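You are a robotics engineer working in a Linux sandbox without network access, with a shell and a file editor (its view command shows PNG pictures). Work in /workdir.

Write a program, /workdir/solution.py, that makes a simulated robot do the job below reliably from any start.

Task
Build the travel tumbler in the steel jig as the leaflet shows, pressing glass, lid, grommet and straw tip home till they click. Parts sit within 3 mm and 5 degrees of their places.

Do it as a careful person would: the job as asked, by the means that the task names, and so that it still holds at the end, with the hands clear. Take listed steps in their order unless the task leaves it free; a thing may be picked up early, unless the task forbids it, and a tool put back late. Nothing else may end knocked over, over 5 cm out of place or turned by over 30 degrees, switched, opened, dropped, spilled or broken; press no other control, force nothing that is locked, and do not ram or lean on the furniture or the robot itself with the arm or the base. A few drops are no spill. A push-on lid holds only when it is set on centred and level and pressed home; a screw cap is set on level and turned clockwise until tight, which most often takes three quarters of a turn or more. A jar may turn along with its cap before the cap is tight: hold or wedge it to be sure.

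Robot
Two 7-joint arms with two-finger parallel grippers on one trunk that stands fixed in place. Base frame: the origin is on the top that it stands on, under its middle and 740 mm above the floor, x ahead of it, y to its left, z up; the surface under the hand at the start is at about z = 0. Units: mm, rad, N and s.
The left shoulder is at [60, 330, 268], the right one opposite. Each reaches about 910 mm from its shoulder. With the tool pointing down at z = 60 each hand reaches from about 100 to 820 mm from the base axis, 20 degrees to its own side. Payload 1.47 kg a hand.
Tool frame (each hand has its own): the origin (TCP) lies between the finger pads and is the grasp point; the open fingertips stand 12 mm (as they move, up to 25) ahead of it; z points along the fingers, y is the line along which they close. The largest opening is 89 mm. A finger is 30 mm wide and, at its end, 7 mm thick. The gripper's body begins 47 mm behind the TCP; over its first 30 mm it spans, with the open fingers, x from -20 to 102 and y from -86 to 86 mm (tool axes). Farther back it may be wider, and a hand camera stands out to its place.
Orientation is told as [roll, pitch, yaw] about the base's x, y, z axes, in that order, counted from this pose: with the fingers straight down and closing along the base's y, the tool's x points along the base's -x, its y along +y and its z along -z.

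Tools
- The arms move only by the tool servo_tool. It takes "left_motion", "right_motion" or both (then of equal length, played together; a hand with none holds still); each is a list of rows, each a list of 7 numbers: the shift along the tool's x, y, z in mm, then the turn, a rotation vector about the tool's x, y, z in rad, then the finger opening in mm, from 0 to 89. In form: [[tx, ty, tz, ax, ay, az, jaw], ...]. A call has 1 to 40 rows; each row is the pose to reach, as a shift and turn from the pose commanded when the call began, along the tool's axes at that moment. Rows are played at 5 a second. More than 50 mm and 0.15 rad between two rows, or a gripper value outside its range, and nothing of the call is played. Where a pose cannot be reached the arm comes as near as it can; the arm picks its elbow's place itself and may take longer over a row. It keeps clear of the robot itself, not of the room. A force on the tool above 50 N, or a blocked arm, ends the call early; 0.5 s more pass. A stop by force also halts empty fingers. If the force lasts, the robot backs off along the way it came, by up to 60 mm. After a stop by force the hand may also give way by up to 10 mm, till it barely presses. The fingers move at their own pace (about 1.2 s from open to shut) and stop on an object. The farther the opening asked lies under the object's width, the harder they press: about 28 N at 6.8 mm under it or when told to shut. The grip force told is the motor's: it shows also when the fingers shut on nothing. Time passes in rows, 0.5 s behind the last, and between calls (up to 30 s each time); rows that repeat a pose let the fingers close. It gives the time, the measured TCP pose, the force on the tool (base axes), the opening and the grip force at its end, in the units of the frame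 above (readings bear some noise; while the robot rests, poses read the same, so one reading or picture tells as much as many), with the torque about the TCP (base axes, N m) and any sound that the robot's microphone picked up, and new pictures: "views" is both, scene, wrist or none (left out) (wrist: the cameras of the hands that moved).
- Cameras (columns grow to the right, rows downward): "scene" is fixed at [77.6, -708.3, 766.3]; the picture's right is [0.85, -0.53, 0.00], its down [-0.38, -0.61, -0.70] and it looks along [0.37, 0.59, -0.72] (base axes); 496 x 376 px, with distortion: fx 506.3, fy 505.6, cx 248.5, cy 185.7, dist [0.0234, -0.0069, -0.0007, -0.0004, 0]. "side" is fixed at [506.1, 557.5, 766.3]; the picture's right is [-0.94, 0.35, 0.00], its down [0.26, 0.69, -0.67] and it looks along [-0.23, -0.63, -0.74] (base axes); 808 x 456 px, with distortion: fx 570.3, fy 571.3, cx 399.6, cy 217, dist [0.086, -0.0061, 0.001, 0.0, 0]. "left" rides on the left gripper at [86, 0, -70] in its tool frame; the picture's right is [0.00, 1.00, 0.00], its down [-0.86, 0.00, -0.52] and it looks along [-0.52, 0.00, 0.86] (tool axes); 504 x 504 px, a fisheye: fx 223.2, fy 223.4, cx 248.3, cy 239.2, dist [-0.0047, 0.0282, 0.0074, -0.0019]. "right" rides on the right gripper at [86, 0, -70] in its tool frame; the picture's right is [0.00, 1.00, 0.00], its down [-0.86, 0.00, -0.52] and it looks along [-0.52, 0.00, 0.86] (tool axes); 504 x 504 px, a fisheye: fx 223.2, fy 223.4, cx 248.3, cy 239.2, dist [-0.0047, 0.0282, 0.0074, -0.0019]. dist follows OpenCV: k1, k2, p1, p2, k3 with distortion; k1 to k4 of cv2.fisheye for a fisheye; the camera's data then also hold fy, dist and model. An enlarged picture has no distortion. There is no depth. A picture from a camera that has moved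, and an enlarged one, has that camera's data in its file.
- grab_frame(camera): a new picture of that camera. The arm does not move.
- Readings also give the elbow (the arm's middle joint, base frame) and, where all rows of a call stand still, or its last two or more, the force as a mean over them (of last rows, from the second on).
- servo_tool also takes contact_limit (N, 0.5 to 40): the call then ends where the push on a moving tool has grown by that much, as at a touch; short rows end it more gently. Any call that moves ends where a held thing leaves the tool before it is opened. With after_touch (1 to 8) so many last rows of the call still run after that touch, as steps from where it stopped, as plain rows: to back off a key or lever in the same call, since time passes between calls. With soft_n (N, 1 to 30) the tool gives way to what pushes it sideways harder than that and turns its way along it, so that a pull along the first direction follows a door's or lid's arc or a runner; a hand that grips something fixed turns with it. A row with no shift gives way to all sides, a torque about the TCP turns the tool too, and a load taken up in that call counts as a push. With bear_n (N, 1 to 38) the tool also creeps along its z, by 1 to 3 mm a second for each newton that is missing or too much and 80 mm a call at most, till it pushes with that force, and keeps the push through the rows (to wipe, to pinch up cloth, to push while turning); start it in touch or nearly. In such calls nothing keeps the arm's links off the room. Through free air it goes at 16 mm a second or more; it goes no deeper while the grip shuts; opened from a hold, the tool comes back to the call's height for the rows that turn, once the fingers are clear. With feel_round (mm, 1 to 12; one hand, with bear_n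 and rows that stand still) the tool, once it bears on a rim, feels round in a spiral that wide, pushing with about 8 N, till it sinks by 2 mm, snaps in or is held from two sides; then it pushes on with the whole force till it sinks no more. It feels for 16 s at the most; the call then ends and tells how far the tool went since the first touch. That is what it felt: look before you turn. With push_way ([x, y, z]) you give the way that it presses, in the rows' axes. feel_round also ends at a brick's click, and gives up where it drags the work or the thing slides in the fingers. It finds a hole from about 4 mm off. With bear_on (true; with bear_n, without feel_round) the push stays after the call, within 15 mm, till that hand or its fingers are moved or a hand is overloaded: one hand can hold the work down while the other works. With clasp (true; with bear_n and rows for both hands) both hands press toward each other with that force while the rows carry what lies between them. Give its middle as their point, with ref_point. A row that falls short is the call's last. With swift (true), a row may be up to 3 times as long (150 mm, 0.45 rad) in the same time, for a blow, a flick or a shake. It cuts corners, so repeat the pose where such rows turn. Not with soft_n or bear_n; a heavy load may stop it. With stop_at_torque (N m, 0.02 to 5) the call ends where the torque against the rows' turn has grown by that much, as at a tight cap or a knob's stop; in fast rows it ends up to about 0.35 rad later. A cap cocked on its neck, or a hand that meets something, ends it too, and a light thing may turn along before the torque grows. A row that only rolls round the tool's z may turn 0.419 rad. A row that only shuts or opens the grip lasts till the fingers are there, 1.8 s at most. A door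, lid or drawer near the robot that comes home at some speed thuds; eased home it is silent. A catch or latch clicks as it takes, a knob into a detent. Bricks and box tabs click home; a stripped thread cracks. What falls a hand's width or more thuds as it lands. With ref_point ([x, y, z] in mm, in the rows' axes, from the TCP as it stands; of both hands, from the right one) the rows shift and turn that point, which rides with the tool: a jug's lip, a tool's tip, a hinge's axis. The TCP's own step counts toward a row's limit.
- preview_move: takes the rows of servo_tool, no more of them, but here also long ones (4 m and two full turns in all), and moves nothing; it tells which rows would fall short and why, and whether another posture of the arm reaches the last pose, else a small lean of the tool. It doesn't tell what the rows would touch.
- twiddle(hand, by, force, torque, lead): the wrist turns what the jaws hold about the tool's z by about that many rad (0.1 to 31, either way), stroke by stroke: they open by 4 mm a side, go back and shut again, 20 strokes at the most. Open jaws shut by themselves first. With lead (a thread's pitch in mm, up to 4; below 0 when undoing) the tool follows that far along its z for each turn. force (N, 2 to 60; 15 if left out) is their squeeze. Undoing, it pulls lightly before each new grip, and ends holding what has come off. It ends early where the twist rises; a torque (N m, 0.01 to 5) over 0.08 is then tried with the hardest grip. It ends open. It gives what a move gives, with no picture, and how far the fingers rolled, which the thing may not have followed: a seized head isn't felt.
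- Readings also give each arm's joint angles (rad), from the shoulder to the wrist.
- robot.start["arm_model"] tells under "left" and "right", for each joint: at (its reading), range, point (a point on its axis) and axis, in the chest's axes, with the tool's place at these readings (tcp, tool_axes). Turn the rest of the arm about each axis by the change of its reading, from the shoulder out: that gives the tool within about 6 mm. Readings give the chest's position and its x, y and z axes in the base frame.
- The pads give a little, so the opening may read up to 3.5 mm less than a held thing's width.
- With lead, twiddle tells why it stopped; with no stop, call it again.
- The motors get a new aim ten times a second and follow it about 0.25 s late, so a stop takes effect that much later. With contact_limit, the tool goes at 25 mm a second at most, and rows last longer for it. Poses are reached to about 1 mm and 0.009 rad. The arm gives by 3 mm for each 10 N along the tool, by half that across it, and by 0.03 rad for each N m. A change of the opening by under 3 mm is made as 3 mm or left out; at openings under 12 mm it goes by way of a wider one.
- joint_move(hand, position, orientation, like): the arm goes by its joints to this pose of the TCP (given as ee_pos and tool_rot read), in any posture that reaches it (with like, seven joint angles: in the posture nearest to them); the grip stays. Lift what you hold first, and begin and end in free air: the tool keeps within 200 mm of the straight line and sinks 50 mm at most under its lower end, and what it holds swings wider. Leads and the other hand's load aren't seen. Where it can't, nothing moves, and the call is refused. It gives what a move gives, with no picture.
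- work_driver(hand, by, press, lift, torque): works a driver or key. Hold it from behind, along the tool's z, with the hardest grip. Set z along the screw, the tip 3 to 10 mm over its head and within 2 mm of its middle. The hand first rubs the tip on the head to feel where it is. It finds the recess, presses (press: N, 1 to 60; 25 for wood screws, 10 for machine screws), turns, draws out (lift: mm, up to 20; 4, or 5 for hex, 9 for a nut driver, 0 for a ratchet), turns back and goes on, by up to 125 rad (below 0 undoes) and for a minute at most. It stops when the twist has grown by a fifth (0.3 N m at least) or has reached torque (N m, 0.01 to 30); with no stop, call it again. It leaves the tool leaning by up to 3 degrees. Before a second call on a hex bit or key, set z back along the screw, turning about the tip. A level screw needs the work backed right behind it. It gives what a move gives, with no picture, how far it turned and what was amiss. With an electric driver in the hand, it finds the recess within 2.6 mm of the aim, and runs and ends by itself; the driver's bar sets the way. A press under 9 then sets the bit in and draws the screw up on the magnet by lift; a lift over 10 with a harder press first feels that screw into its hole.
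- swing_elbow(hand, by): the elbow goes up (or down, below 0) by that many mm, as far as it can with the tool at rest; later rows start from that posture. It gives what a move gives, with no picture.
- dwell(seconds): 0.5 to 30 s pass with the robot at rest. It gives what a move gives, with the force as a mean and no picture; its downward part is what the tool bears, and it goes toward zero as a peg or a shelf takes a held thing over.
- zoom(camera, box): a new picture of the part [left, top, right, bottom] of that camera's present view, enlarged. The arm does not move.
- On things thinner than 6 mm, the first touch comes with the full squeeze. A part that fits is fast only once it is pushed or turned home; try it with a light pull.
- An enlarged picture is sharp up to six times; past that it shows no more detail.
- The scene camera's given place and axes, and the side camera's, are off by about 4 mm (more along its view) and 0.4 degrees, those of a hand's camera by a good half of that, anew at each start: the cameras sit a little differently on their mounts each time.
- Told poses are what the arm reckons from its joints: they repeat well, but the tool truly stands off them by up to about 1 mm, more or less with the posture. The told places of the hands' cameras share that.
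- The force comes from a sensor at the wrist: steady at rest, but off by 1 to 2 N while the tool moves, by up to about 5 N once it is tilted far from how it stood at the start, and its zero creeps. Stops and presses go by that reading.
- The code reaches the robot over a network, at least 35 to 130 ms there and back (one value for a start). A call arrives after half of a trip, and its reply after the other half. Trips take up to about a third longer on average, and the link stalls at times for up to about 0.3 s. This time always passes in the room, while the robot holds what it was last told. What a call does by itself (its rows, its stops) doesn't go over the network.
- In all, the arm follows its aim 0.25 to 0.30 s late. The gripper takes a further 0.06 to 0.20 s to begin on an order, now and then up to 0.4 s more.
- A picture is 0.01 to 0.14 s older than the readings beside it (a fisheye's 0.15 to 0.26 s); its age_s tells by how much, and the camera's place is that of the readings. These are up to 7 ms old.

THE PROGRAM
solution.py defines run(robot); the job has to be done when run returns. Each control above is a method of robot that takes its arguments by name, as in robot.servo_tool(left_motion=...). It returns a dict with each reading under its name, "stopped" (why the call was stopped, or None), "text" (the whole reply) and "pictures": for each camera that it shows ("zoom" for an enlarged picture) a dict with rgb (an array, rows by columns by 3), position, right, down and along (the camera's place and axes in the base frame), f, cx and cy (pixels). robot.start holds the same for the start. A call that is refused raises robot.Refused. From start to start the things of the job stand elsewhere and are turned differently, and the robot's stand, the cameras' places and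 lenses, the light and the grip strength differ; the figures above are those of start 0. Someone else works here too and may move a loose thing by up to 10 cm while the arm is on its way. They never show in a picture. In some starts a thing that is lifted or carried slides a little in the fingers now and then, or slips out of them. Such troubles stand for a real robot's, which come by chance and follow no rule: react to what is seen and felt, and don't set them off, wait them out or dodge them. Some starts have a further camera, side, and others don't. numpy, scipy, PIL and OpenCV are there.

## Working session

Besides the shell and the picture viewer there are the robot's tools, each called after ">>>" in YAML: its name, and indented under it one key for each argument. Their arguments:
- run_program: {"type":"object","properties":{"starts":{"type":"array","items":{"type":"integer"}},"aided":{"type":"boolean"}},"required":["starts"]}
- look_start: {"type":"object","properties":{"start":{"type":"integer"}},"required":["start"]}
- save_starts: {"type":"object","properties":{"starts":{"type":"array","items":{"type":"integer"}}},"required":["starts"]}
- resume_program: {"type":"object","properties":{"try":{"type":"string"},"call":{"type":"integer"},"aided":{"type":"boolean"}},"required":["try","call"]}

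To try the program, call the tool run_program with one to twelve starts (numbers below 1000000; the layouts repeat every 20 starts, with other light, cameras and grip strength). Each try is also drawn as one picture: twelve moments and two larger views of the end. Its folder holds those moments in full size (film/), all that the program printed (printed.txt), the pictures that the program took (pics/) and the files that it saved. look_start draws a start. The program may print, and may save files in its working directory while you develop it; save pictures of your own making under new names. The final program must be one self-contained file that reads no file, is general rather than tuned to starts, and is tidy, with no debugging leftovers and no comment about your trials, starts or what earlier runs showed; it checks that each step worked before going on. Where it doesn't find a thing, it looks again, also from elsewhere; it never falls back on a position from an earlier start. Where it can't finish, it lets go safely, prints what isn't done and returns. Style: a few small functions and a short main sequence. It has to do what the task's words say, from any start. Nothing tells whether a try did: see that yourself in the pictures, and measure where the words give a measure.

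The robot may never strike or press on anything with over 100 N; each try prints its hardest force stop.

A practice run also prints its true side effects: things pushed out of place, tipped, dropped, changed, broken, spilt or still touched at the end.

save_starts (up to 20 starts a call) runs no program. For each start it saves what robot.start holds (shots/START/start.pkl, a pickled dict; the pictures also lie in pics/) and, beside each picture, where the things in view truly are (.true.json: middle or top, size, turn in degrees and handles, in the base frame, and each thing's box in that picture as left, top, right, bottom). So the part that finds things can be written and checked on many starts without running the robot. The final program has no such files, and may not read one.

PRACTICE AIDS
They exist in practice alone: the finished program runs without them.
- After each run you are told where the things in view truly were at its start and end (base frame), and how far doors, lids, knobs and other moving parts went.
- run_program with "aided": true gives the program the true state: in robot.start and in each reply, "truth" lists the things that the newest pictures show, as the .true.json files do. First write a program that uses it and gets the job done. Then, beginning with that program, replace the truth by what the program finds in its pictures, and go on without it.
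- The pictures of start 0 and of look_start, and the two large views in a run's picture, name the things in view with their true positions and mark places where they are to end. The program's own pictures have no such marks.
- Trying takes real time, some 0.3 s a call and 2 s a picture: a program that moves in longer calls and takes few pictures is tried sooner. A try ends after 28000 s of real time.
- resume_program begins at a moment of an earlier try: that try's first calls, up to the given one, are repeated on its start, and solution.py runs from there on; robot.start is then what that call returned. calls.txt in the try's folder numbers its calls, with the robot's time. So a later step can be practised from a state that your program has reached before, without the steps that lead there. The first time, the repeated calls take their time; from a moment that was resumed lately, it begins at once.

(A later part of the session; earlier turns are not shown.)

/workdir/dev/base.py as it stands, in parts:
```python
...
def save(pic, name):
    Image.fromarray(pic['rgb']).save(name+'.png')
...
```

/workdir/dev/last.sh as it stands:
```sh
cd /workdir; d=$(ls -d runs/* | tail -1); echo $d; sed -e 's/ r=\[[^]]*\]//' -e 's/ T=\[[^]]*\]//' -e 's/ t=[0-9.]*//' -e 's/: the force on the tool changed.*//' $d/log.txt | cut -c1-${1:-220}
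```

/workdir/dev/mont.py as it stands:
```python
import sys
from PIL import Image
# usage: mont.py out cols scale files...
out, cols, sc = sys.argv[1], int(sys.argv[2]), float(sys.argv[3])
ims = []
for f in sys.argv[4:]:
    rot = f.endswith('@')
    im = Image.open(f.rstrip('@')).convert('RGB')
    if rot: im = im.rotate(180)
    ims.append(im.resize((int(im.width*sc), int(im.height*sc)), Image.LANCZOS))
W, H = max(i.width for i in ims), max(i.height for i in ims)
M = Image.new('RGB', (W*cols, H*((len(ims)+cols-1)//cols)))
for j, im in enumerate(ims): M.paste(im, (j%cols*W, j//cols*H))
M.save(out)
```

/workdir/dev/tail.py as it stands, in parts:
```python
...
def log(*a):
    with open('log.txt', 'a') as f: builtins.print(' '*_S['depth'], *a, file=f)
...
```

```bash
cd /workdir && cat runs/015_start2/printed.txt; grep -v '^ *\. ' runs/015_start2/log.txt | cut -c1-190
```

```text
 > survey call 0
  likeliest jig [276.  48.   0.] 0.99
 > search left (boot,glass,cork band,carry ring) call 8
  likeliest boot [287. 234.   0.] 0.93
  likeliest glass [379. 345.   0.] 1.20
  likeliest cork band [394. 252.   0.] 1.02
  likeliest carry ring [282. 321.   0.] 1.00
 < search (boot,glass,cork band,carry ring)
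 > calibrate left call 13
  fit jig m0.70 mid [278.5  49.8   9.1] moved [ 2.5  1.8 -1.9] tilt [0. 0.]  ERR [ 0.5  1.8 -1.9] T 0 -41.0 #16 0.1s
  fit jig m0.67 mid [278.6  49.4  10.2] moved [ 2.6  1.4 -0.8] tilt [0.1 0.1]  ERR [ 0.6  1.4 -0.8] T 0 -41.0 #19 0.1s
  fit jig m0.73 mid [278.   50.3   9.4] moved [ 2.   2.3 -1.6] tilt [-0. -0.]  ERR [-0.   2.3 -1.6] T 0 -41.0 #22 0.1s
  fit jig m0.67 mid [277.8  50.2   9.6] moved [ 1.8  2.2 -1.4] tilt [-0.1 -0. ]  ERR [-0.2  2.2 -1.4] T 0 -41.0 #25 0.1s
  fit jig m0.63 mid [278.7  50.1  10.1] moved [ 2.7  2.1 -0.9] tilt [0.1 0.1]  ERR [ 0.7  2.1 -0.9] T 0 -41.0 #28 0.1s
   fix [ 0.8  0.1 -1.3 -1.  -1.1 -1.9] jig [278.1  49.7   0. ]
 > search right (lid,grommet,straw,straw tip) call 30
  likeliest lid [ 393. -158.    0.] 1.01
  likeliest grommet [ 284. -155.    0.] 1.13
  likeliest straw [ 391. -250.    0.] 0.81
  likeliest straw tip [ 282. -245.    0.] 0.86
 < search (lid,grommet,straw,straw tip)
 > calibrate right call 34
  fit jig m0.84 mid [278.2  45.6   9.1] moved [ 0.1 -4.1 -1.9] tilt [-0.1 -0.1]  ERR [ 0.2 -2.4 -1.9] T 0 -41.0 #37 0.1s
  fit jig m0.74 mid [279.7  48.3  10. ] moved [ 1.6 -1.4 -1. ] tilt [ 0.1 -0.1]  ERR [ 1.7  0.3 -1. ] T 0 -41.0 #40 0.1s
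  fit jig m0.74 mid [276.   45.5   9.3] moved [-2.  -4.2 -1.7] tilt [-0. -0.]  ERR [-2.  -2.5 -1.7] T 0 -41.0 #43 0.1s
  fit jig m0.78 mid [275.9  45.8   9.8] moved [-2.1 -3.9 -1.2] tilt [-0.1 -0. ]  ERR [-2.1 -2.2 -1.2] T 0 -41.0 #46 0.1s
  fit jig m0.75 mid [278.6  45.5   9.9] moved [ 0.6 -4.2 -1.1] tilt [-0.1 -0.1]  ERR [ 0.6 -2.5 -1.1] T 0 -41.0 #49 0.1s
   fix [-1.1 -1.  -2.2 -0.  -0.7 -0.1] jig [277.3  47.6   0. ]
 > install left boot call 51
  > pick left boot () call 51
   > choose_grasp left () call 52
   < choose_grasp (1.31,0,0)
   fit boot m0.67 mid [286.  234.9  19.7] moved [-1.   0.9  0.7] tilt [0. 0.]  ERR [0.  0.9 0.7] T 0 100.0 #56 0.2s
  > insert left boot call 60
   > line_up left jig call 60
    > sight left jig call 62
     fit boot m0.56 mid [277.7  73.5  59.2] moved [ 0.4  0.4 -0. ] tilt [-0.3 -0.1]  ERR [-0.3  1.5  0.2] T 0 114.0 #63 0.4s
     fit jig m0.77 mid [278.3  50.   11.2] moved [1.1 2.4 0.2] tilt [-0.   0.1]  ERR [0.3 2.  0.2] T 0 -41.0 #63 0.1s
    < sight 2.65
  > seated left boot call 68
   fit boot m0.68 mid [278.9  49.8  26.4] moved [ 0.6 -0.2  0.4] tilt [-0.   0.5]  ERR [-0.1  1.8  0.4] T 0 114.0 #69 0.2s
  < seated True
 > install left glass call 69
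  > pick left glass () call 69
   > choose_grasp left () call 70
   < choose_grasp (1.57,0,0)
   fit glass m0.89 mid [378.8 345.4  70.4] moved [-0.2  0.4  0.4] tilt [-0.1 -0.1]  ERR [-0.2  0.4  0.4] T 0 100.0 #73 0.1s
  > insert left glass call 77
   > line_up left boot call 77
    > sight left boot call 80
     fit glass m0.73 mid [279.2  74.6 129.2] moved [0.1 0.6 0.3] tilt [-0.  -0.1]  ERR [0.2 1.6 0.2] T 0 100.0 #81 0.4s
     fit boot m0.54 mid [278.8  49.3  26.5] moved [-0.1 -0.5  0.1] tilt [-0.   0.5]  ERR [-0.2  1.3  0.5] T 0 114.0 #81 0.1s
    < sight 0.72
   > bear_down left 7 call 84
   > bear_down left 19.46 call 86
  > push_home left glass call 93
   > bear_down left 47 call 96
  > seated left glass call 104
   fit glass m0.88 mid [279.1  49.4  81.7] moved [ 0.3 -0.   0.7] tilt [-0.1 -0.1]  ERR [0.1 1.4 0.7] T 0 100.0 #105 0.4s
  < seated True
 > install left cork band call 105
  > pick left cork band () call 105
   > choose_grasp left () call 106
   < choose_grasp (1.57,0,0)
   fit cork band m0.81 mid [394.4 253.1  26.4] moved [0.4 1.1 0.4] tilt [-0.   0.1]  ERR [0.4 1.1 0.4] T 0 100.0 #109 0.1s
  > insert left cork band call 113
   > line_up left glass call 113
    > sight left glass call 115
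     fit cork band m0.64 mid [278.8  74.9 190.4] moved [ 0.3  0.  -0.1] tilt [-0.   0.2]  ERR [-0.2  0.9  0.4] T 0 100.0 #116 0.4s
     fit glass m0.72 mid [279.1  49.5  81.6] moved [ 0.   0.1 -0.1] tilt [-0.1 -0.1]  ERR [0.1 1.5 0.6] T 0 100.0 #116 0.1s
    < sight 0.31
  > seated left cork band call 121
   fit cork band m0.90 mid [279.3  49.2  96.1] moved [ 0.2 -0.2  1.1] tilt [-0. -0.]  ERR [0.3 1.2 1.1] T 0 100.0 #122 0.2s
  < seated True
 > install left carry ring call 122
  > pick left carry ring () call 122
   > choose_grasp left () call 123
   < choose_grasp (0.79,0,-1)
   fit carry ring m0.63 mid [281.3 322.5  11.5] moved [-0.7  1.5  0.5] tilt [-0.  -0.1] head 160 ERR [-0.5  1.4  0.5] T 0 160.0 #126 0.1s
  > insert left carry ring call 130
   > line_up left glass call 130
    > sight left glass call 132
     fit carry ring m0.60 mid [254.3  60.6 175.4] moved [-0.3  1.1  0.2] tilt [-0.3  0.9] head -94 ERR [-0.5  1.1  0.4] T 1 -94.0 #133 0.4s
     fit glass m0.78 mid [279.6  49.1  81.7] moved [ 0.5 -0.3  0.1] tilt [-0.2 -0.1]  ERR [0.6 1.1 0.7] T 0 100.0 #133 0.1s
    < sight 3.65
  > seated left carry ring call 138
   fit carry ring m0.61 mid [278.7  48.6 122.6] moved [-0.7 -0.3  0.6] tilt [ 1.  -0.1] head -89 ERR [-0.1  1.2  0.6] T 0 -89.0 #139 0.2s
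  < seated True
 > install right lid call 141
  > pick right lid () call 141
   > choose_grasp right () call 142
   < choose_grasp (4.71,0,0)
   fit lid m0.94 mid [ 392.3 -157.    19.3] moved [-0.7  1.   0.8] tilt [-0.1 -0. ]  ERR [-0.7 -0.   0.3] T 0 88.0 #146 0.2s
  > insert right lid call 150
   > line_up right glass call 150
    > sight right glass call 152
     fit lid m0.84 mid [279.1  24.  183.5] moved [-0.6 -0.5 -0.1] tilt [-0.1  0.2]  ERR [-0.9 -1.   0.5] T 0 88.0 #153 0.2s
     fit glass m0.81 mid [278.1  47.4  81.9] moved [-1.5 -1.7  0.2] tilt [-0.1 -0.2]  ERR [-0.9 -0.6  0.9] T 0 100.0 #153 0.2s
    < sight 2.24
   > bear_down right 7 call 156
   > bear_down right 19.11 call 159
  > push_home right lid call 168
   > bear_down right 47 call 171
  > seated right lid call 181
   fit lid m0.88 mid [277.9  48.2 151.3] moved [-0.1  1.   0.8] tilt [0.  0.1]  ERR [-1.1 -0.8  0.3] T 0 83.0 #182 0.2s
  < seated True
 > install right grommet call 182
  > pick right grommet () call 182
   > choose_grasp right () call 183
   < choose_grasp (4.71,0,0)
   fit grommet m0.76 mid [ 282.4 -154.7   14.2] moved [-1.6  0.3 -0.3] tilt [-0.  -0.1]  ERR [-0.6 -0.7 -0.8] T 0 88.0 #186 0.1s
  > insert right grommet call 190
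   > line_up right lid call 190
    > sight right lid call 192
     fit grommet m0.74 mid [277.5  38.4 199. ] moved [-0.5  0.6  1.2] tilt [-0.  -0.6]  ERR [-0.5 -0.6  1. ] T 0 90.0 #193 0.1s
     fit lid m0.87 mid [277.8  48.2 151.4] moved [-0.1 -0.1  0.1] tilt [0.  0.1]  ERR [-1.2 -0.8  0.4] T 0 83.0 #193 0.1s
    < sight 1.39
   > bear_down right 3 call 196
   > bear_down right 13.93 call 197
  > push_home right grommet call 204
   > bear_down right 47 call 207
  > seated right grommet call 214
   fit grommet m0.85 mid [278.   48.7 164.8] moved [0.2 0.5 1.3] tilt [-0.6 -1.8]  ERR [-1.  -0.3  0.8] T 0 90.0 #215 0.1s
  < seated True
 > install right straw call 215
  > pick right straw () call 215
   > choose_grasp right () call 216
   < choose_grasp (4.71,0,0)
   fit straw m0.92 mid [ 389.8 -248.8  102.6] moved [-1.2  1.2  0.1] tilt [-0.1 -0.3]  ERR [-1.2  0.2 -0.4] T 0 88.0 #219 0.1s
  > insert right straw call 223
   > line_up right grommet call 223
    > sight right grommet call 225
     fit straw m0.73 mid [277.4  52.4 297.7] moved [-0.4  7.1  2.6] tilt [-0.2 -2.5]  ERR [-0.6  6.4  2.7] T 0 84.0 #226 0.1s
     fit grommet m0.83 mid [278.1  48.7 164.5] moved [ 0.1  0.  -0.3] tilt [-0.6 -1.7]  ERR [-0.9 -0.3  0.5] T 0 90.0 #226 0.1s
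    < sight 11.37
    > sight right grommet call 228
     fit straw m0.57 mid [278.1  52.8 298.4] moved [0.2 8.  2.8] tilt [ 0.1 -2.6]  ERR [-0.9 14.8  5.4] T 3 84.0 #229 0.1s
     fit grommet m0.77 mid [277.8  49.  164.1] moved [-0.3  0.3 -0.4] tilt [-0.6 -1.7]  ERR [-1.2  0.   0.1] T 0 90.0 #229 0.1s
    < sight 12.37
    > sight right grommet call 231
     fit straw m0.91 mid [289.5  31.3 292.9] moved [ -0.3 -13.8  -2.6] tilt [0.1 5.8]  ERR [-1.5  1.3  1.9] T 5 84.0 #232 0.1s
     fit grommet m0.82 mid [277.6  49.1 163.8] moved [-0.2  0.1 -0.4] tilt [-0.6 -1.7]  ERR [-1.4  0.1 -0.2] T 0 90.0 #232 0.1s
    < sight 23.32
    > sight right grommet call 234
     fit straw m0.80 mid [266.   44.1 293.8] moved [ 0.2 -1.1 -1.1] tilt [-0.  -0.2]  ERR [-1.   0.1  0.8] T 0 84.0 #235 0.1s
     fit grommet m0.86 mid [277.8  49.  163.7] moved [ 0.1 -0.1 -0. ] tilt [-0.6 -1.7]  ERR [-1.2 -0.  -0.3] T 0 90.0 #235 0.1s
    < sight 1.59
  > seated right straw call 241
   fit straw m0.97 mid [276.8  49.8 118.9] moved [-0.9  1.1  1.4] tilt [ 0.1 -0.3]  ERR [-1.2  0.8  0.9] T 0 84.0 #242 0.1s
  < seated True
 > install right straw tip call 242
  > pick right straw tip () call 242
   > choose_grasp right () call 243
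   < choose_grasp (4.71,0,0)
   fit straw tip m0.94 mid [ 280.  -245.9   21.4] moved [-2.  -0.9  0.4] tilt [-0.  0.]  ERR [-1.   0.1  0.4] T 0 88.0 #246 0.1s
  > insert right straw tip call 250
   > line_up right straw call 250
    > sight right straw call 252
     fit straw tip m0.83 mid [276.2  42.9 256.1] moved [-0.4 -0.6  0.1] tilt [-0.3  0.4]  ERR [-0.8 -1.1  0.1] T 0 88.0 #253 0.1s
     fit straw m1.00 mid [277.4  48.2 119.1] moved [ 0.6 -1.6  0.2] tilt [-0.1  0.3]  ERR [-0.6 -0.8  1.1] T 0 84.0 #253 0.1s
    < sight 0.70
   > bear_down right 7 call 256
   > bear_down right 13.16 call 261
  > seated right straw tip call 267
   fit straw tip m0.89 mid [277.5  48.9 220. ] moved [0.2 0.2 1. ] tilt [0.2 1.7]  ERR [-0.5 -1.1 -0. ] T 2 88.0 #268 0.1s
  < seated True
 END real 592 cpu 13 clicks 4
```

View /workdir/runs/015_start2/film.png

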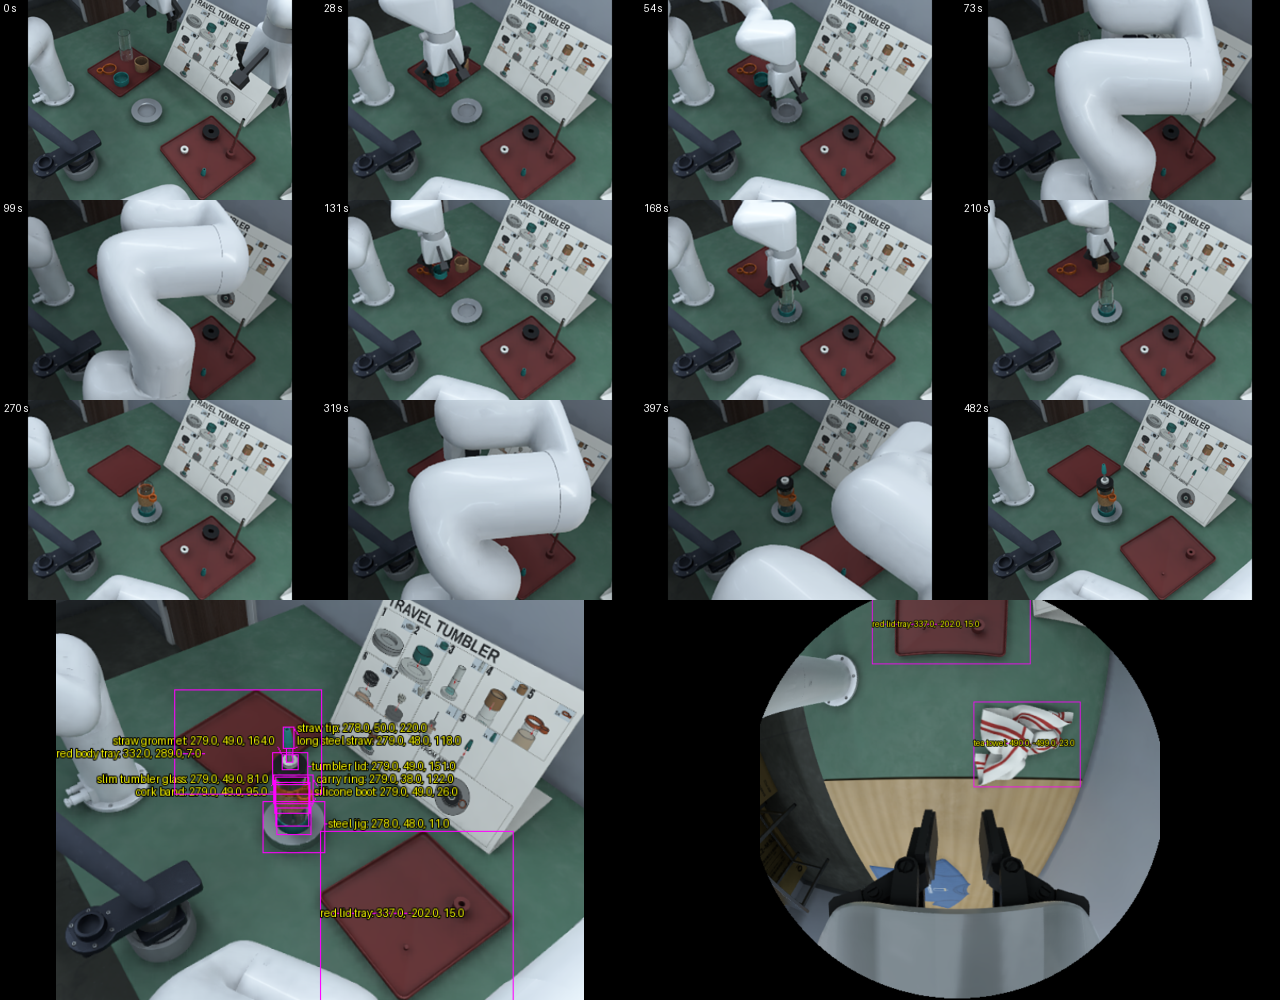

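```bash
cd /workdir && cat > dev/seg.sh <<'E'
# seg.sh run from-pattern to-pattern
sed -n "/$2/,/$3/p" /workdir/runs/$1/log.txt | sed -e 's/^ *//' -e 's/stopped in row/stop/' -e 's/  */ /g' -e 's/\[ /[/g' -e 's/, /,/g' | cut -c1-${4:-150}
E
sh dev/seg.sh 015_start2 'bear_down left 7' 'seated left glass'; sh dev/seg.sh 015_start2 'insert left carry' 'seated left carry';  sh dev/seg.sh 015_start2 'bear_down right 3 ' 'seated right grom'; sh dev/seg.sh 015_start2 'call 234' 'seated right straw'; sh dev/seg.sh 015_start2 'call 252' 'END'; cd runs/015_start2; python ../../dev/mont.py ../../tmp/a.png 4 0.8 fit063_boot.jpg fit081_boot.jpg fit133_ring.jpg fit139_ring.jpg fit193_grommet.jpg fit226_straw.jpg fit235_straw.jpg fit016_jig.jpg
```

```text
> bear_down left 7 call 84
. l 2 t169 [279.2,48.3,139.2] [-0.1 -0.2 90.1] F [-0.2,0.1,2.8] gap 47.9 27.3 
. l 2 t170 [279.2,48.1,139.1] [-0.1 -0.2 90.2] F [-0.8,0.9,7.0] gap 47.9 27.8 
> bear_down left 19.46 call 86
. l 2 t171 [279.5,47.8,139.0] [-0.1 -0.2 90.2] F [-1.4,1.4,10.5] gap 47.9 28.2 
. l 2 t172 [279.5,48.0,138.9] [-0.1 0. 90.1] F [-1.6,0.7,11.9] gap 47.9 27.6 
. l 2 t173 [279.3,47.7,138.8] [-0.3 0.1 90.1] F [-1.3,1.0,15.3] gap 47.9 27.5 
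. l 2 t174 [279.4,47.3,138.6] [-0.3 0.2 90.1] F [-2.3,1.5,18.6] gap 47.9 27.8 
. l 2 t176 [276.8,50.5,139.5] [-0.1 -0.2 90.1] F [0.2,-0.5,-1.0] gap 47.9 27.2 
. l 3 t177 [276.9,50.5,139.5] [-0.1 -0.2 90.2] F [0.0,-0.2,0.1] gap 64.4 0.1 
. l 6 t179 [277.1,50.3,198.5] [-0.1 -0.2 90.2] F [0.1,-0.2,0.0] gap 64.4 0.0 
> push_home left glass call 93
. l 3 t181 [277.2,50.2,198.5] [-0.1 -0.2 90.2] F [0.1,-0.3,0.0] gap 30.4 0.1 
. l 2 t182 [277.0,51.3,180.8] [-0.1 -0.2 90.2] F [-0.1,-0.4,0.3] gap 30.4 0.0 
. l 7 t184 [277.4,51.4,171.8] [-0.1 -0.2 90.2] F [0.1,-0.2,1.2] gap 30.4 0.0 stop 6 (left hand)
> bear_down left 47 call 96
. l 2 t185 [277.6,51.1,171.7] [-0.1 -0.1 90.2] F [-0.3,0.2,4.0] gap 30.4 1.0 
. l 2 t186 [277.4,50.9,171.6] [-0.1 -0.1 90.2] F [-0.3,0.0,5.9] gap 30.4 1.1 
. l 2 t187 [278.1,50.5,171.5] [-0.1 0. 90.1] F [-1.1,0.5,9.6] gap 30.4 0.8 
. l 2 t188 [277.9,50.1,171.3] [-0.2 0. 90.2] F [-0.8,1.1,12.9] gap 30.7 1.3 
. l 2 t190 [277.6,49.9,171.4] [-0.1 -0.1 89.9] F [-3.4,2.2,18.4] gap 27.7 5.5 
. l 2 t191 [276.8,50.2,169.7] [-0.1 0.3 89.9] F [-4.1,2.0,19.6] gap 29.7 6.3 heard: snap
. l 2 t192 [275.0,53.0,171.4] [-0.2 -0.1 89.9] F [-0.1,-0.2,0.0] gap 24.4 0.1 stop 2 (left hand): the held thing left the tool; the commanded pose is 
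. l 4 t194 [274.9,53.3,198.4] [-0.2 0. 89.9] F [-0.1,-0.3,0.1] gap 30.0 0.0 
> seated left glass call 104
> insert left carry ring call 130
> line_up left glass call 130
. l 7 t252 [298.2,304.8,202.6] [0.1 -0.2 45.1] F [0.0,-0.2,0.2] gap 8.2 27.9 
. l 16 t256 [264.1,81.8,200.8] [0. 0.2 155.3] F [-0.2,0.0,0.1] gap 8.2 27.7 
> sight left glass call 132
fit carry ring m0.60 mid [254.3 60.6 175.4] moved [-0.3 1.1 0.2] tilt [-0.3 0.9] head -94 ERR [-0.5 1.1 0.4] T 1 -94.0 #133 0.4s
fit glass m0.78 mid [279.6 49.1 81.7] moved [0.5 -0.3 0.1] tilt [-0.2 -0.1] ERR [0.6 1.1 0.7] T 0 100.0 #133 0.1s
< sight 3.65
. l 2 t258 [288.5,70.4,188.8] [-0.6 -0.5 158.9] F [-0.3,0.0,0.1] gap 8.2 28.0 
. l 2 t259 [288.1,70.5,182.6] [-0.7 -0.5 158.9] F [-0.2,-0.2,0.2] gap 8.2 28.0 
. l 8 t261 [288.2,70.2,170.9] [-0.7 -0.5 158.8] F [-0.4,-0.2,1.0] gap 8.2 28.0 stop 8 (left hand)
. l 3 t263 [288.3,70.3,171.4] [-0.7 -0.4 158.9] F [0.4,0.6,2.4] gap 24.4 0.0 
. l 4 t264 [288.4,70.5,201.1] [-0.7 -0.5 158.8] F [-0.1,-0.2,0.1] gap 24.4 0.1 
> seated left carry ring call 138
> bear_down right 3 call 196
. r 2 t363 [278.6,48.6,192.0] [-0.3 -1.3 -90. ] F [0.0,0.4,2.4] gap 23.8 19.9 
> bear_down right 13.93 call 197
. r 2 t364 [278.6,49.2,191.8] [-0.1 -1. -90. ] F [0.0,0.2,5.8] gap 23.8 20.0 
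. r 2 t365 [278.6,49.5,191.7] [-0.1 -0.9 -90. ] F [-0.4,-0.2,7.5] gap 23.8 19.8 
. r 2 t366 [278.5,49.7,191.6] [0. -0.8 -90. ] F [-0.2,-0.2,10.4] gap 23.8 20.2 
. r 2 t367 [279.3,49.7,191.5] [0.1 -0.7 -89.9] F [-1.1,-0.4,13.4] gap 23.8 20.4 
. r 2 t368 [278.3,48.3,192.2] [-0.1 -1.1 -90. ] F [-0.1,0.7,3.2] gap 23.8 19.5 
. r 3 t370 [278.3,48.0,191.0] [-0.1 -1.1 -90. ] F [-0.1,0.3,0.2] gap 41.2 0.0 
. r 4 t371 [278.0,47.7,226.0] [-0.1 -1. -90. ] F [0.0,0.7,-0.2] gap 41.2 0.1 
> push_home right grommet call 204
. r 3 t373 [278.1,47.9,224.9] [-0.1 -1.1 -90. ] F [0.1,0.6,-0.1] gap 0.0 15.8 
. r 2 t374 [277.0,48.1,207.7] [0. -0.2 -90. ] F [0.0,0.7,0.1] gap 0.0 16.0 
. r 8 t376 [277.7,48.7,199.0] [0. -0.1 -90. ] F [0.2,0.6,0.8] gap 0.0 21.2 stop 7 (right hand)
> bear_down right 47 call 207
. r 2 t377 [278.0,49.2,198.9] [0. -0.1 -90. ] F [0.1,0.3,3.6] gap 0.0 21.9 
. r 2 t378 [278.1,49.3,198.7] [0.1 0. -90. ] F [0.2,0.2,5.2] gap 0.0 22.2 
. r 2 t379 [278.8,49.3,198.7] [0.1 0.1 -90. ] F [-0.6,0.2,7.9] gap 0.0 21.4 
. r 2 t380 [278.8,49.7,198.6] [0.2 0.3 -90. ] F [-0.3,-0.2,10.8] gap 0.0 21.7 
. r 2 t381 [279.1,49.4,197.7] [0.2 0.2 -90. ] F [-0.9,-0.2,13.4] gap 0.0 22.1 heard: snap
. r 2 t382 [277.5,48.0,198.2] [0. -0.1 -90. ] F [0.5,1.0,1.4] gap 0.0 15.5 
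. r 4 t384 [277.2,47.8,225.2] [0. -0.1 -90. ] F [-0.1,0.5,-0.3] gap 0.0 15.8 
> seated right grommet call 214
> sight right grommet call 234
fit straw m0.80 mid [266. 44.1 293.8] moved [0.2 -1.1 -1.1] tilt [-0. -0.2] ERR [-1. 0.1 0.8] T 0 84.0 #235 0.1s
fit grommet m0.86 mid [277.8 49. 163.7] moved [0.1 -0.1 -0. ] tilt [-0.6 -1.7] ERR [-1.2 -0. -0.3] T 0 90.0 #235 0.1s
< sight 1.59
. r 2 t412 [278.0,48.0,374.5] [0. 0.4 -90.1] F [-0.1,0.6,-0.2] gap 7.9 27.6 
. r 2 t413 [277.9,47.9,368.6] [0. 0.4 -90.1] F [-0.2,0.4,0.0] gap 7.9 28.0 
. r 37 t421 [278.1,47.4,287.2] [0. 0.4 -90.1] F [0.2,0.8,0.2] gap 7.9 27.3 
. r 37 t429 [278.0,48.5,212.4] [0. 0.4 -90.1] F [0.1,0.6,1.0] gap 7.9 27.5 stop 36 (right hand)
. r 3 t431 [277.6,47.6,212.4] [0. 0.4 -90.1] F [0.0,0.5,0.4] gap 23.8 0.1 
. r 6 t433 [278.2,47.8,265.9] [0. 0.4 -90.1] F [-0.3,0.8,0.3] gap 23.8 0.0 
> seated right straw call 241
> sight right straw call 252
fit straw tip m0.83 mid [276.2 42.9 256.1] moved [-0.4 -0.6 0.1] tilt [-0.3 0.4] ERR [-0.8 -1.1 0.1] T 0 88.0 #253 0.1s
fit straw m1.00 mid [277.4 48.2 119.1] moved [0.6 -1.6 0.2] tilt [-0.1 0.3] ERR [-0.6 -0.8 1.1] T 0 84.0 #253 0.1s
< sight 0.70
. r 2 t461 [277.8,48.3,256.5] [-0.4 0.1 -90. ] F [0.2,0.6,0.0] gap 14.9 18.9 
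. r 2 t462 [277.8,50.0,251.1] [-0.4 0.2 -90. ] F [0.3,0.6,0.1] gap 14.9 19.0 
. r 11 t464 [278.2,50.1,241.9] [-0.4 0.1 -90. ] F [0.4,0.8,-0.2] gap 14.9 18.4 stop 7 (right hand)
> bear_down right 7 call 256
. r 2 t465 [277.8,49.6,241.7] [-0.3 0.2 -90. ] F [0.2,0.7,2.3] gap 14.9 19.5 
. r 2 t466 [277.6,49.6,239.8] [-0.4 0.2 -90. ] F [0.2,0.7,2.9] gap 14.9 18.7 
. r 2 t467 [277.8,50.3,239.1] [-0.3 0.3 -90. ] F [0.0,0.8,5.1] gap 14.9 19.3 
. r 2 t468 [277.6,50.1,238.9] [-0.3 0.3 -90. ] F [0.0,1.0,5.5] gap 14.9 18.2 
. r 2 t469 [278.2,50.5,238.4] [-0.3 0.3 -90. ] F [0.2,0.6,6.5] gap 14.9 18.8 
> bear_down right 13.16 call 261
. r 2 t470 [278.3,50.7,238.0] [-0.2 0.4 -90. ] F [0.2,0.7,8.0] gap 14.9 18.8 
. r 2 t471 [278.4,51.0,237.4] [-0.2 0.4 -90. ] F [0.3,0.6,9.2] gap 14.9 18.8 
. r 2 t472 [278.2,50.6,234.0] [-0.2 0.4 -90. ] F [0.3,0.5,6.7] gap 14.9 18.3 heard: snap
. r 2 t473 [277.7,49.9,234.4] [-0.3 0.2 -90. ] F [0.4,0.7,3.0] gap 14.9 18.3 
. r 3 t475 [277.5,49.8,233.4] [-0.3 0.2 -90. ] F [0.0,0.7,0.0] gap 30.7 0.2 
. r 6 t477 [277.4,49.6,286.2] [-0.3 0.2 -90. ] F [0.0,0.6,-0.1] gap 30.7 0.1 
> seated right straw tip call 267
fit straw tip m0.89 mid [277.5 48.9 220. ] moved [0.2 0.2 1. ] tilt [0.2 1.7] ERR [-0.5 -1.1 -0. ] T 2 88.0 #268 0.1s
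< seated True
. r 3 t478 [277.6,50.0,329.3] [-0.3 0.2 -90. ] F [0.3,0.8,0.0] gap 30.7 0.0 
. r 17 t482 [349.9,-481.1,331.0] [0. -0.2 -90. ] F [0.4,1.0,0.1] gap 30.7 0.0 
END real 592 cpu 13 clicks 4
```

View /workdir/tmp/a.png

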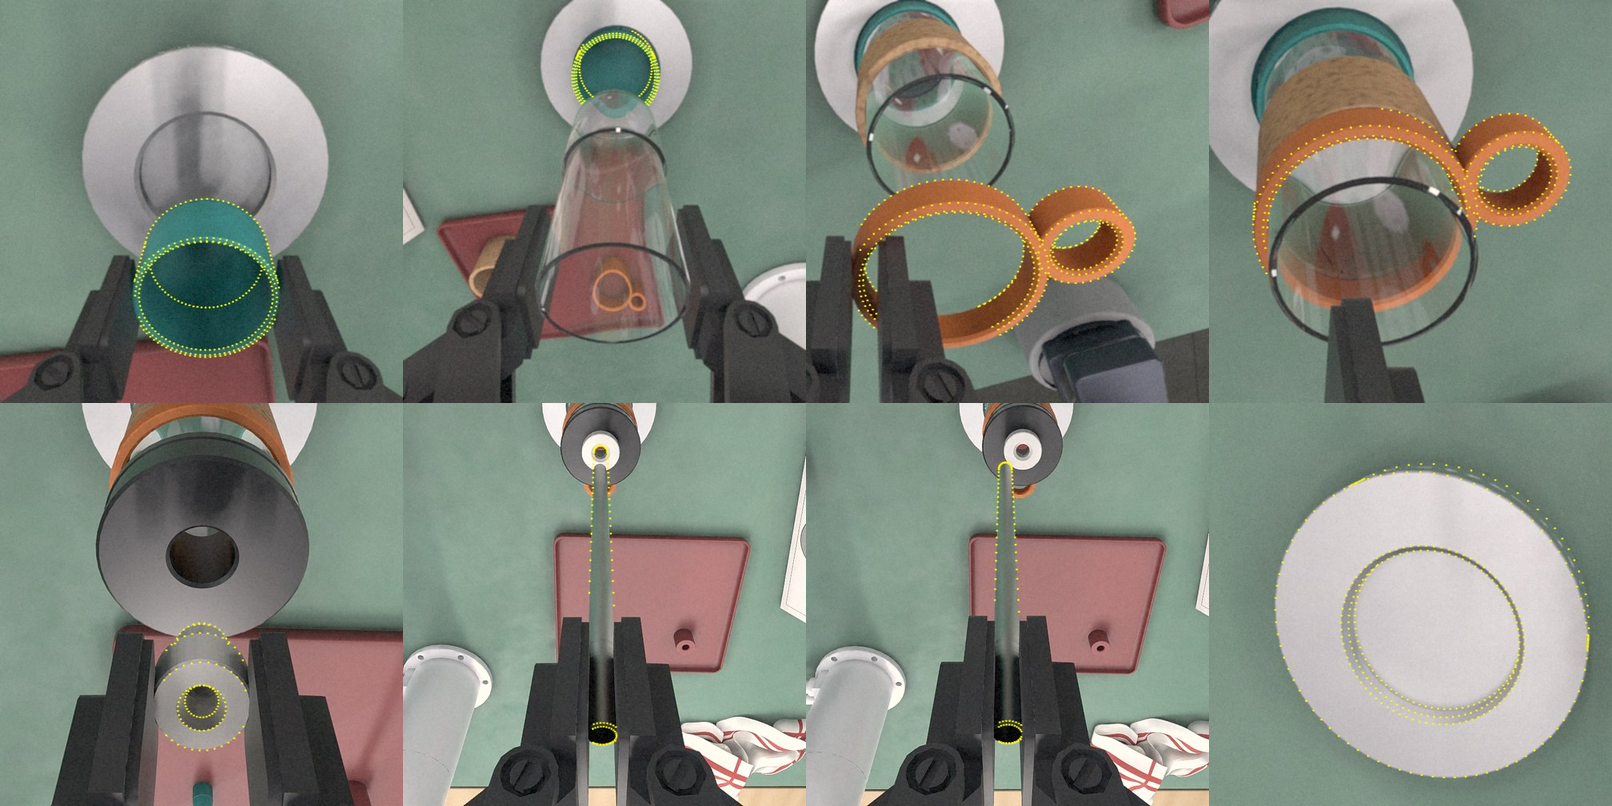

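```bash
cd /workdir && grep -n -A32 "slim tumbler glass" runs/006_start1/log.txt | sed -n 28,75p | sed -e 's/ t=[0-9.]*//' -e 's/ T=\[[^]]*\]//' | cut -c1-170; cd runs/015_start2; ls film | head -20; python - <<'E'
from PIL import Image
im=Image.open('/workdir/runs/002_start2/pics/001_zoom.png').crop((40,0,200,200)).resize((640,800),Image.LANCZOS)
im2=Image.open('/workdir/runs/002_start2/pics/005_zoom.png').resize((800,800),Image.LANCZOS).point(lambda v:int(255*(v/255)**.5))
M=Image.new('RGB',(1440,800)); M.paste(im.point(lambda v:int(255*(v/255)**.5)),(0,0)); M.paste(im2,(640,0)); M.save('/workdir/tmp/a.png')
E
```

```text
00_0s.png
01_28s.png
02_54s.png
03_73s.png
04_99s.png
05_131s.png
06_168s.png
07_210s.png
08_270s.png
09_319s.png
10_397s.png
11_482s.pnggrep: runs/006_start1/log.txt: No such file or directory
```

View /workdir/tmp/a.png

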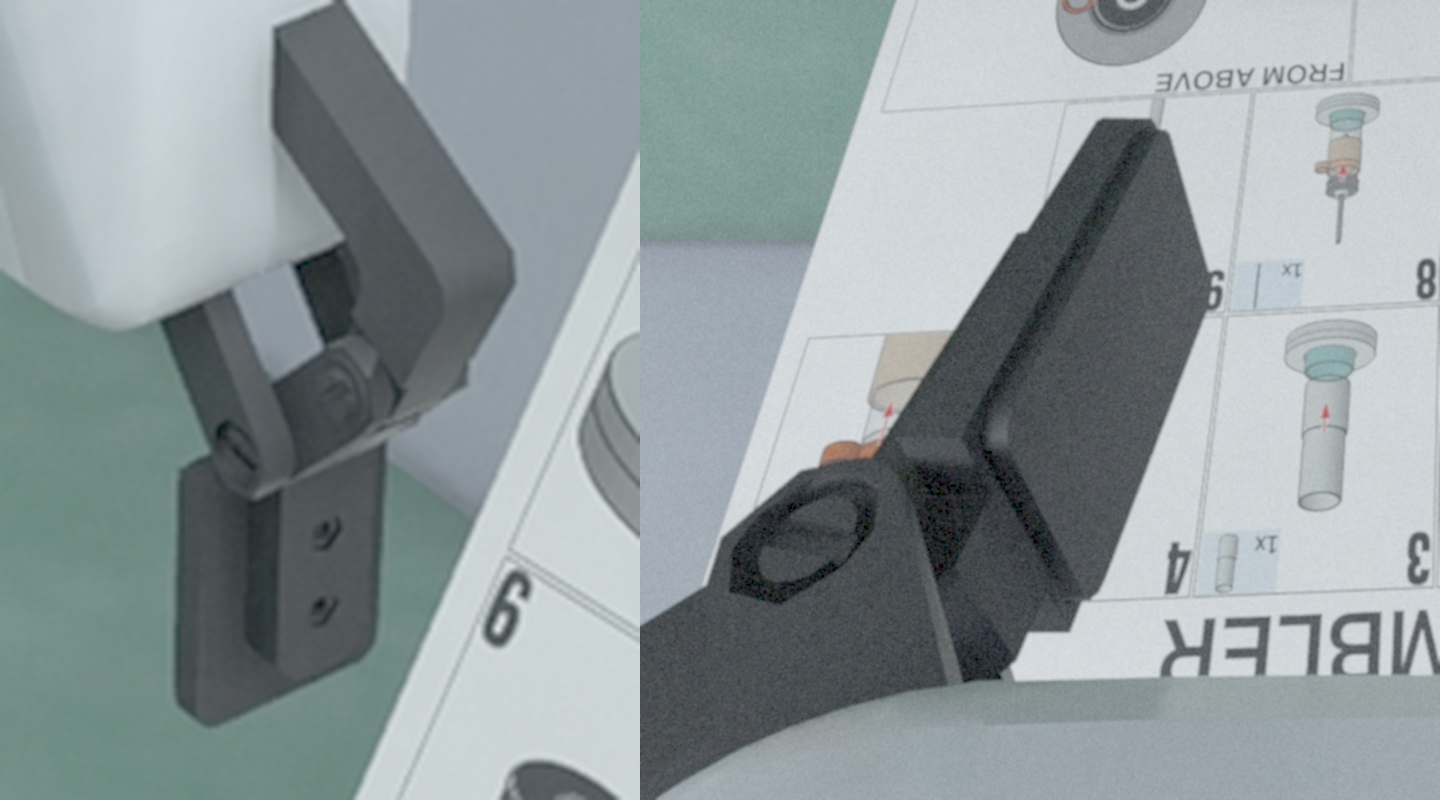

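```bash
cd /workdir && grep -A30 "slim tumbler glass" runs/006_start1/printed.txt | sed -e 's/ t=[0-9.]*//' -e 's/ T=\[[^]]*\]//' | cut -c1-170 | head -24; grep -n "gap=\(2[6-9]\|3[0-9]\|4[0-5]\)" runs/008_start1/log.txt | sed -e 's/ t=[0-9.]*//' -e 's/ T=\[[^]]*\]//' | cut -c1-170 | head -30; tail -5 runs/015_start2/calls.txt; sed -n 90,106p runs/015_start2/calls.txt | cut -c1-120
```

```text
   truth ('slim tumbler glass', [340.0, 338.0, 70.0], 0, [5.0, 135.0], 91.0)
grip       p=[340.8, 337.6, 123.0] r=[0.0, -0.002, 1.567] F=[-0.1, -0.1, 0.4] gap=48.8 g=27.5 
lift       p=[340.3, 337.9, 260.9] r=[0.002, -0.002, 1.567] F=[0.2, 0.2, -1.0] gap=48.8 g=26.7 
above      p=[199.8, 73.4, 167.9] r=[0.0, -0.003, 1.569] F=[0.0, 0.0, -1.0] gap=48.8 g=27.5 
touch      p=[200.3, 73.2, 135.1] r=[0.0, -0.003, 1.569] F=[0.2, 0.1, 1.0] gap=48.8 g=26.6 stopped in row 19 (left hand): the force on the tool changed by as much as was 
down       p=[200.3, 72.9, 135.0] r=[0.0, -0.005, 1.569] F=[-0.4, 1.2, 5.2] gap=48.8 g=27.6 
down       p=[200.1, 72.5, 134.5] r=[-0.002, -0.007, 1.569] F=[-0.5, 2.3, 9.8] gap=48.8 g=27.6 
down       p=[200.1, 72.3, 134.4] r=[-0.002, -0.005, 1.569] F=[-0.5, 2.5, 11.8] gap=48.8 g=27.4 
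down       p=[200.3, 71.4, 134.2] r=[0.004, -0.006, 1.569] F=[-1.9, 3.1, 16.4] gap=48.3 g=27.3 
down       p=[200.3, 72.0, 133.6] r=[0.002, 0.0, 1.567] F=[-3.6, 5.0, 20.4] gap=48.3 g=27.3 heard: snap
down       p=[200.7, 71.6, 133.5] r=[0.003, 0.0, 1.567] F=[-4.3, 6.2, 24.3] gap=48.3 g=27.4 
   truth ('slim tumbler glass', [200.0, 72.0, 81.0], 0, [16.0, 146.0], 91.0)
above      p=[199.6, 73.5, 175.8] r=[0.005, -0.002, 1.567] F=[0.2, 0.1, 0.2] gap=38.0 g=0.0 
touch      p=[199.6, 72.6, 169.4] r=[0.005, -0.002, 1.567] F=[0.1, 0.3, 0.9] gap=38.0 g=0.2 stopped in row 6 (left hand): touch
down       p=[199.9, 72.7, 169.4] r=[0.003, 0.002, 1.567] F=[-0.3, -0.1, 4.4] gap=38.0 g=0.4 
down       p=[200.3, 72.1, 169.5] r=[0.005, 0.0, 1.567] F=[-0.8, 2.2, 9.3] gap=38.4 g=0.9 
down       p=[200.4, 71.8, 169.4] r=[0.007, 0.0, 1.569] F=[-0.8, 3.2, 13.5] gap=38.9 g=2.6 
down       p=[200.5, 71.8, 169.1] r=[0.0, 0.005, 1.567] F=[-2.1, 4.3, 16.8] gap=39.6 g=3.0 
down       p=[200.7, 71.7, 167.7] r=[0.004, 0.005, 1.571] F=[-2.5, 5.2, 22.0] gap=43.7 g=9.7 
down       p=[201.0, 71.3, 169.6] r=[0.004, 0.002, 1.572] F=[-2.8, 6.8, 26.8] gap=35.6 g=5.1 
down       p=[200.9, 70.5, 169.4] r=[0.004, 0.0, 1.572] F=[-2.4, 8.4, 31.5] gap=36.1 g=5.9 
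down       p=[201.1, 70.7, 169.3] r=[0.005, 0.002, 1.572] F=[-3.3, 9.2, 35.4] gap=36.3 g=6.9 
down       p=[201.5, 70.1, 169.2] r=[0.007, -0.002, 1.573] F=[-4.2, 9.9, 39.7] gap=36.8 g=9.0 
down       p=[201.3, 70.0, 168.7] r=[0.003, 0.002, 1.571] F=[-3.9, 11.3, 43.9] gap=39.6 g=12.9 
266 474.8 s servo_tool
267 476.6 s servo_tool
268 476.7 s zoom
269 478.2 s servo_tool
270 482.2 s servo_tool
90 174.4 s servo_tool
91 175.5 s servo_tool
92 177.1 s servo_tool
93 179.0 s servo_tool
94 180.8 s servo_tool
95 181.9 s servo_tool
96 183.7 s servo_tool
97 184.8 s servo_tool
98 185.8 s servo_tool
99 186.9 s servo_tool
100 187.9 s servo_tool
101 189.6 s servo_tool
102 191.2 s servo_tool
103 192.2 s servo_tool
104 193.7 s servo_tool
105 193.8 s zoom
106 196.2 s servo_tool
```

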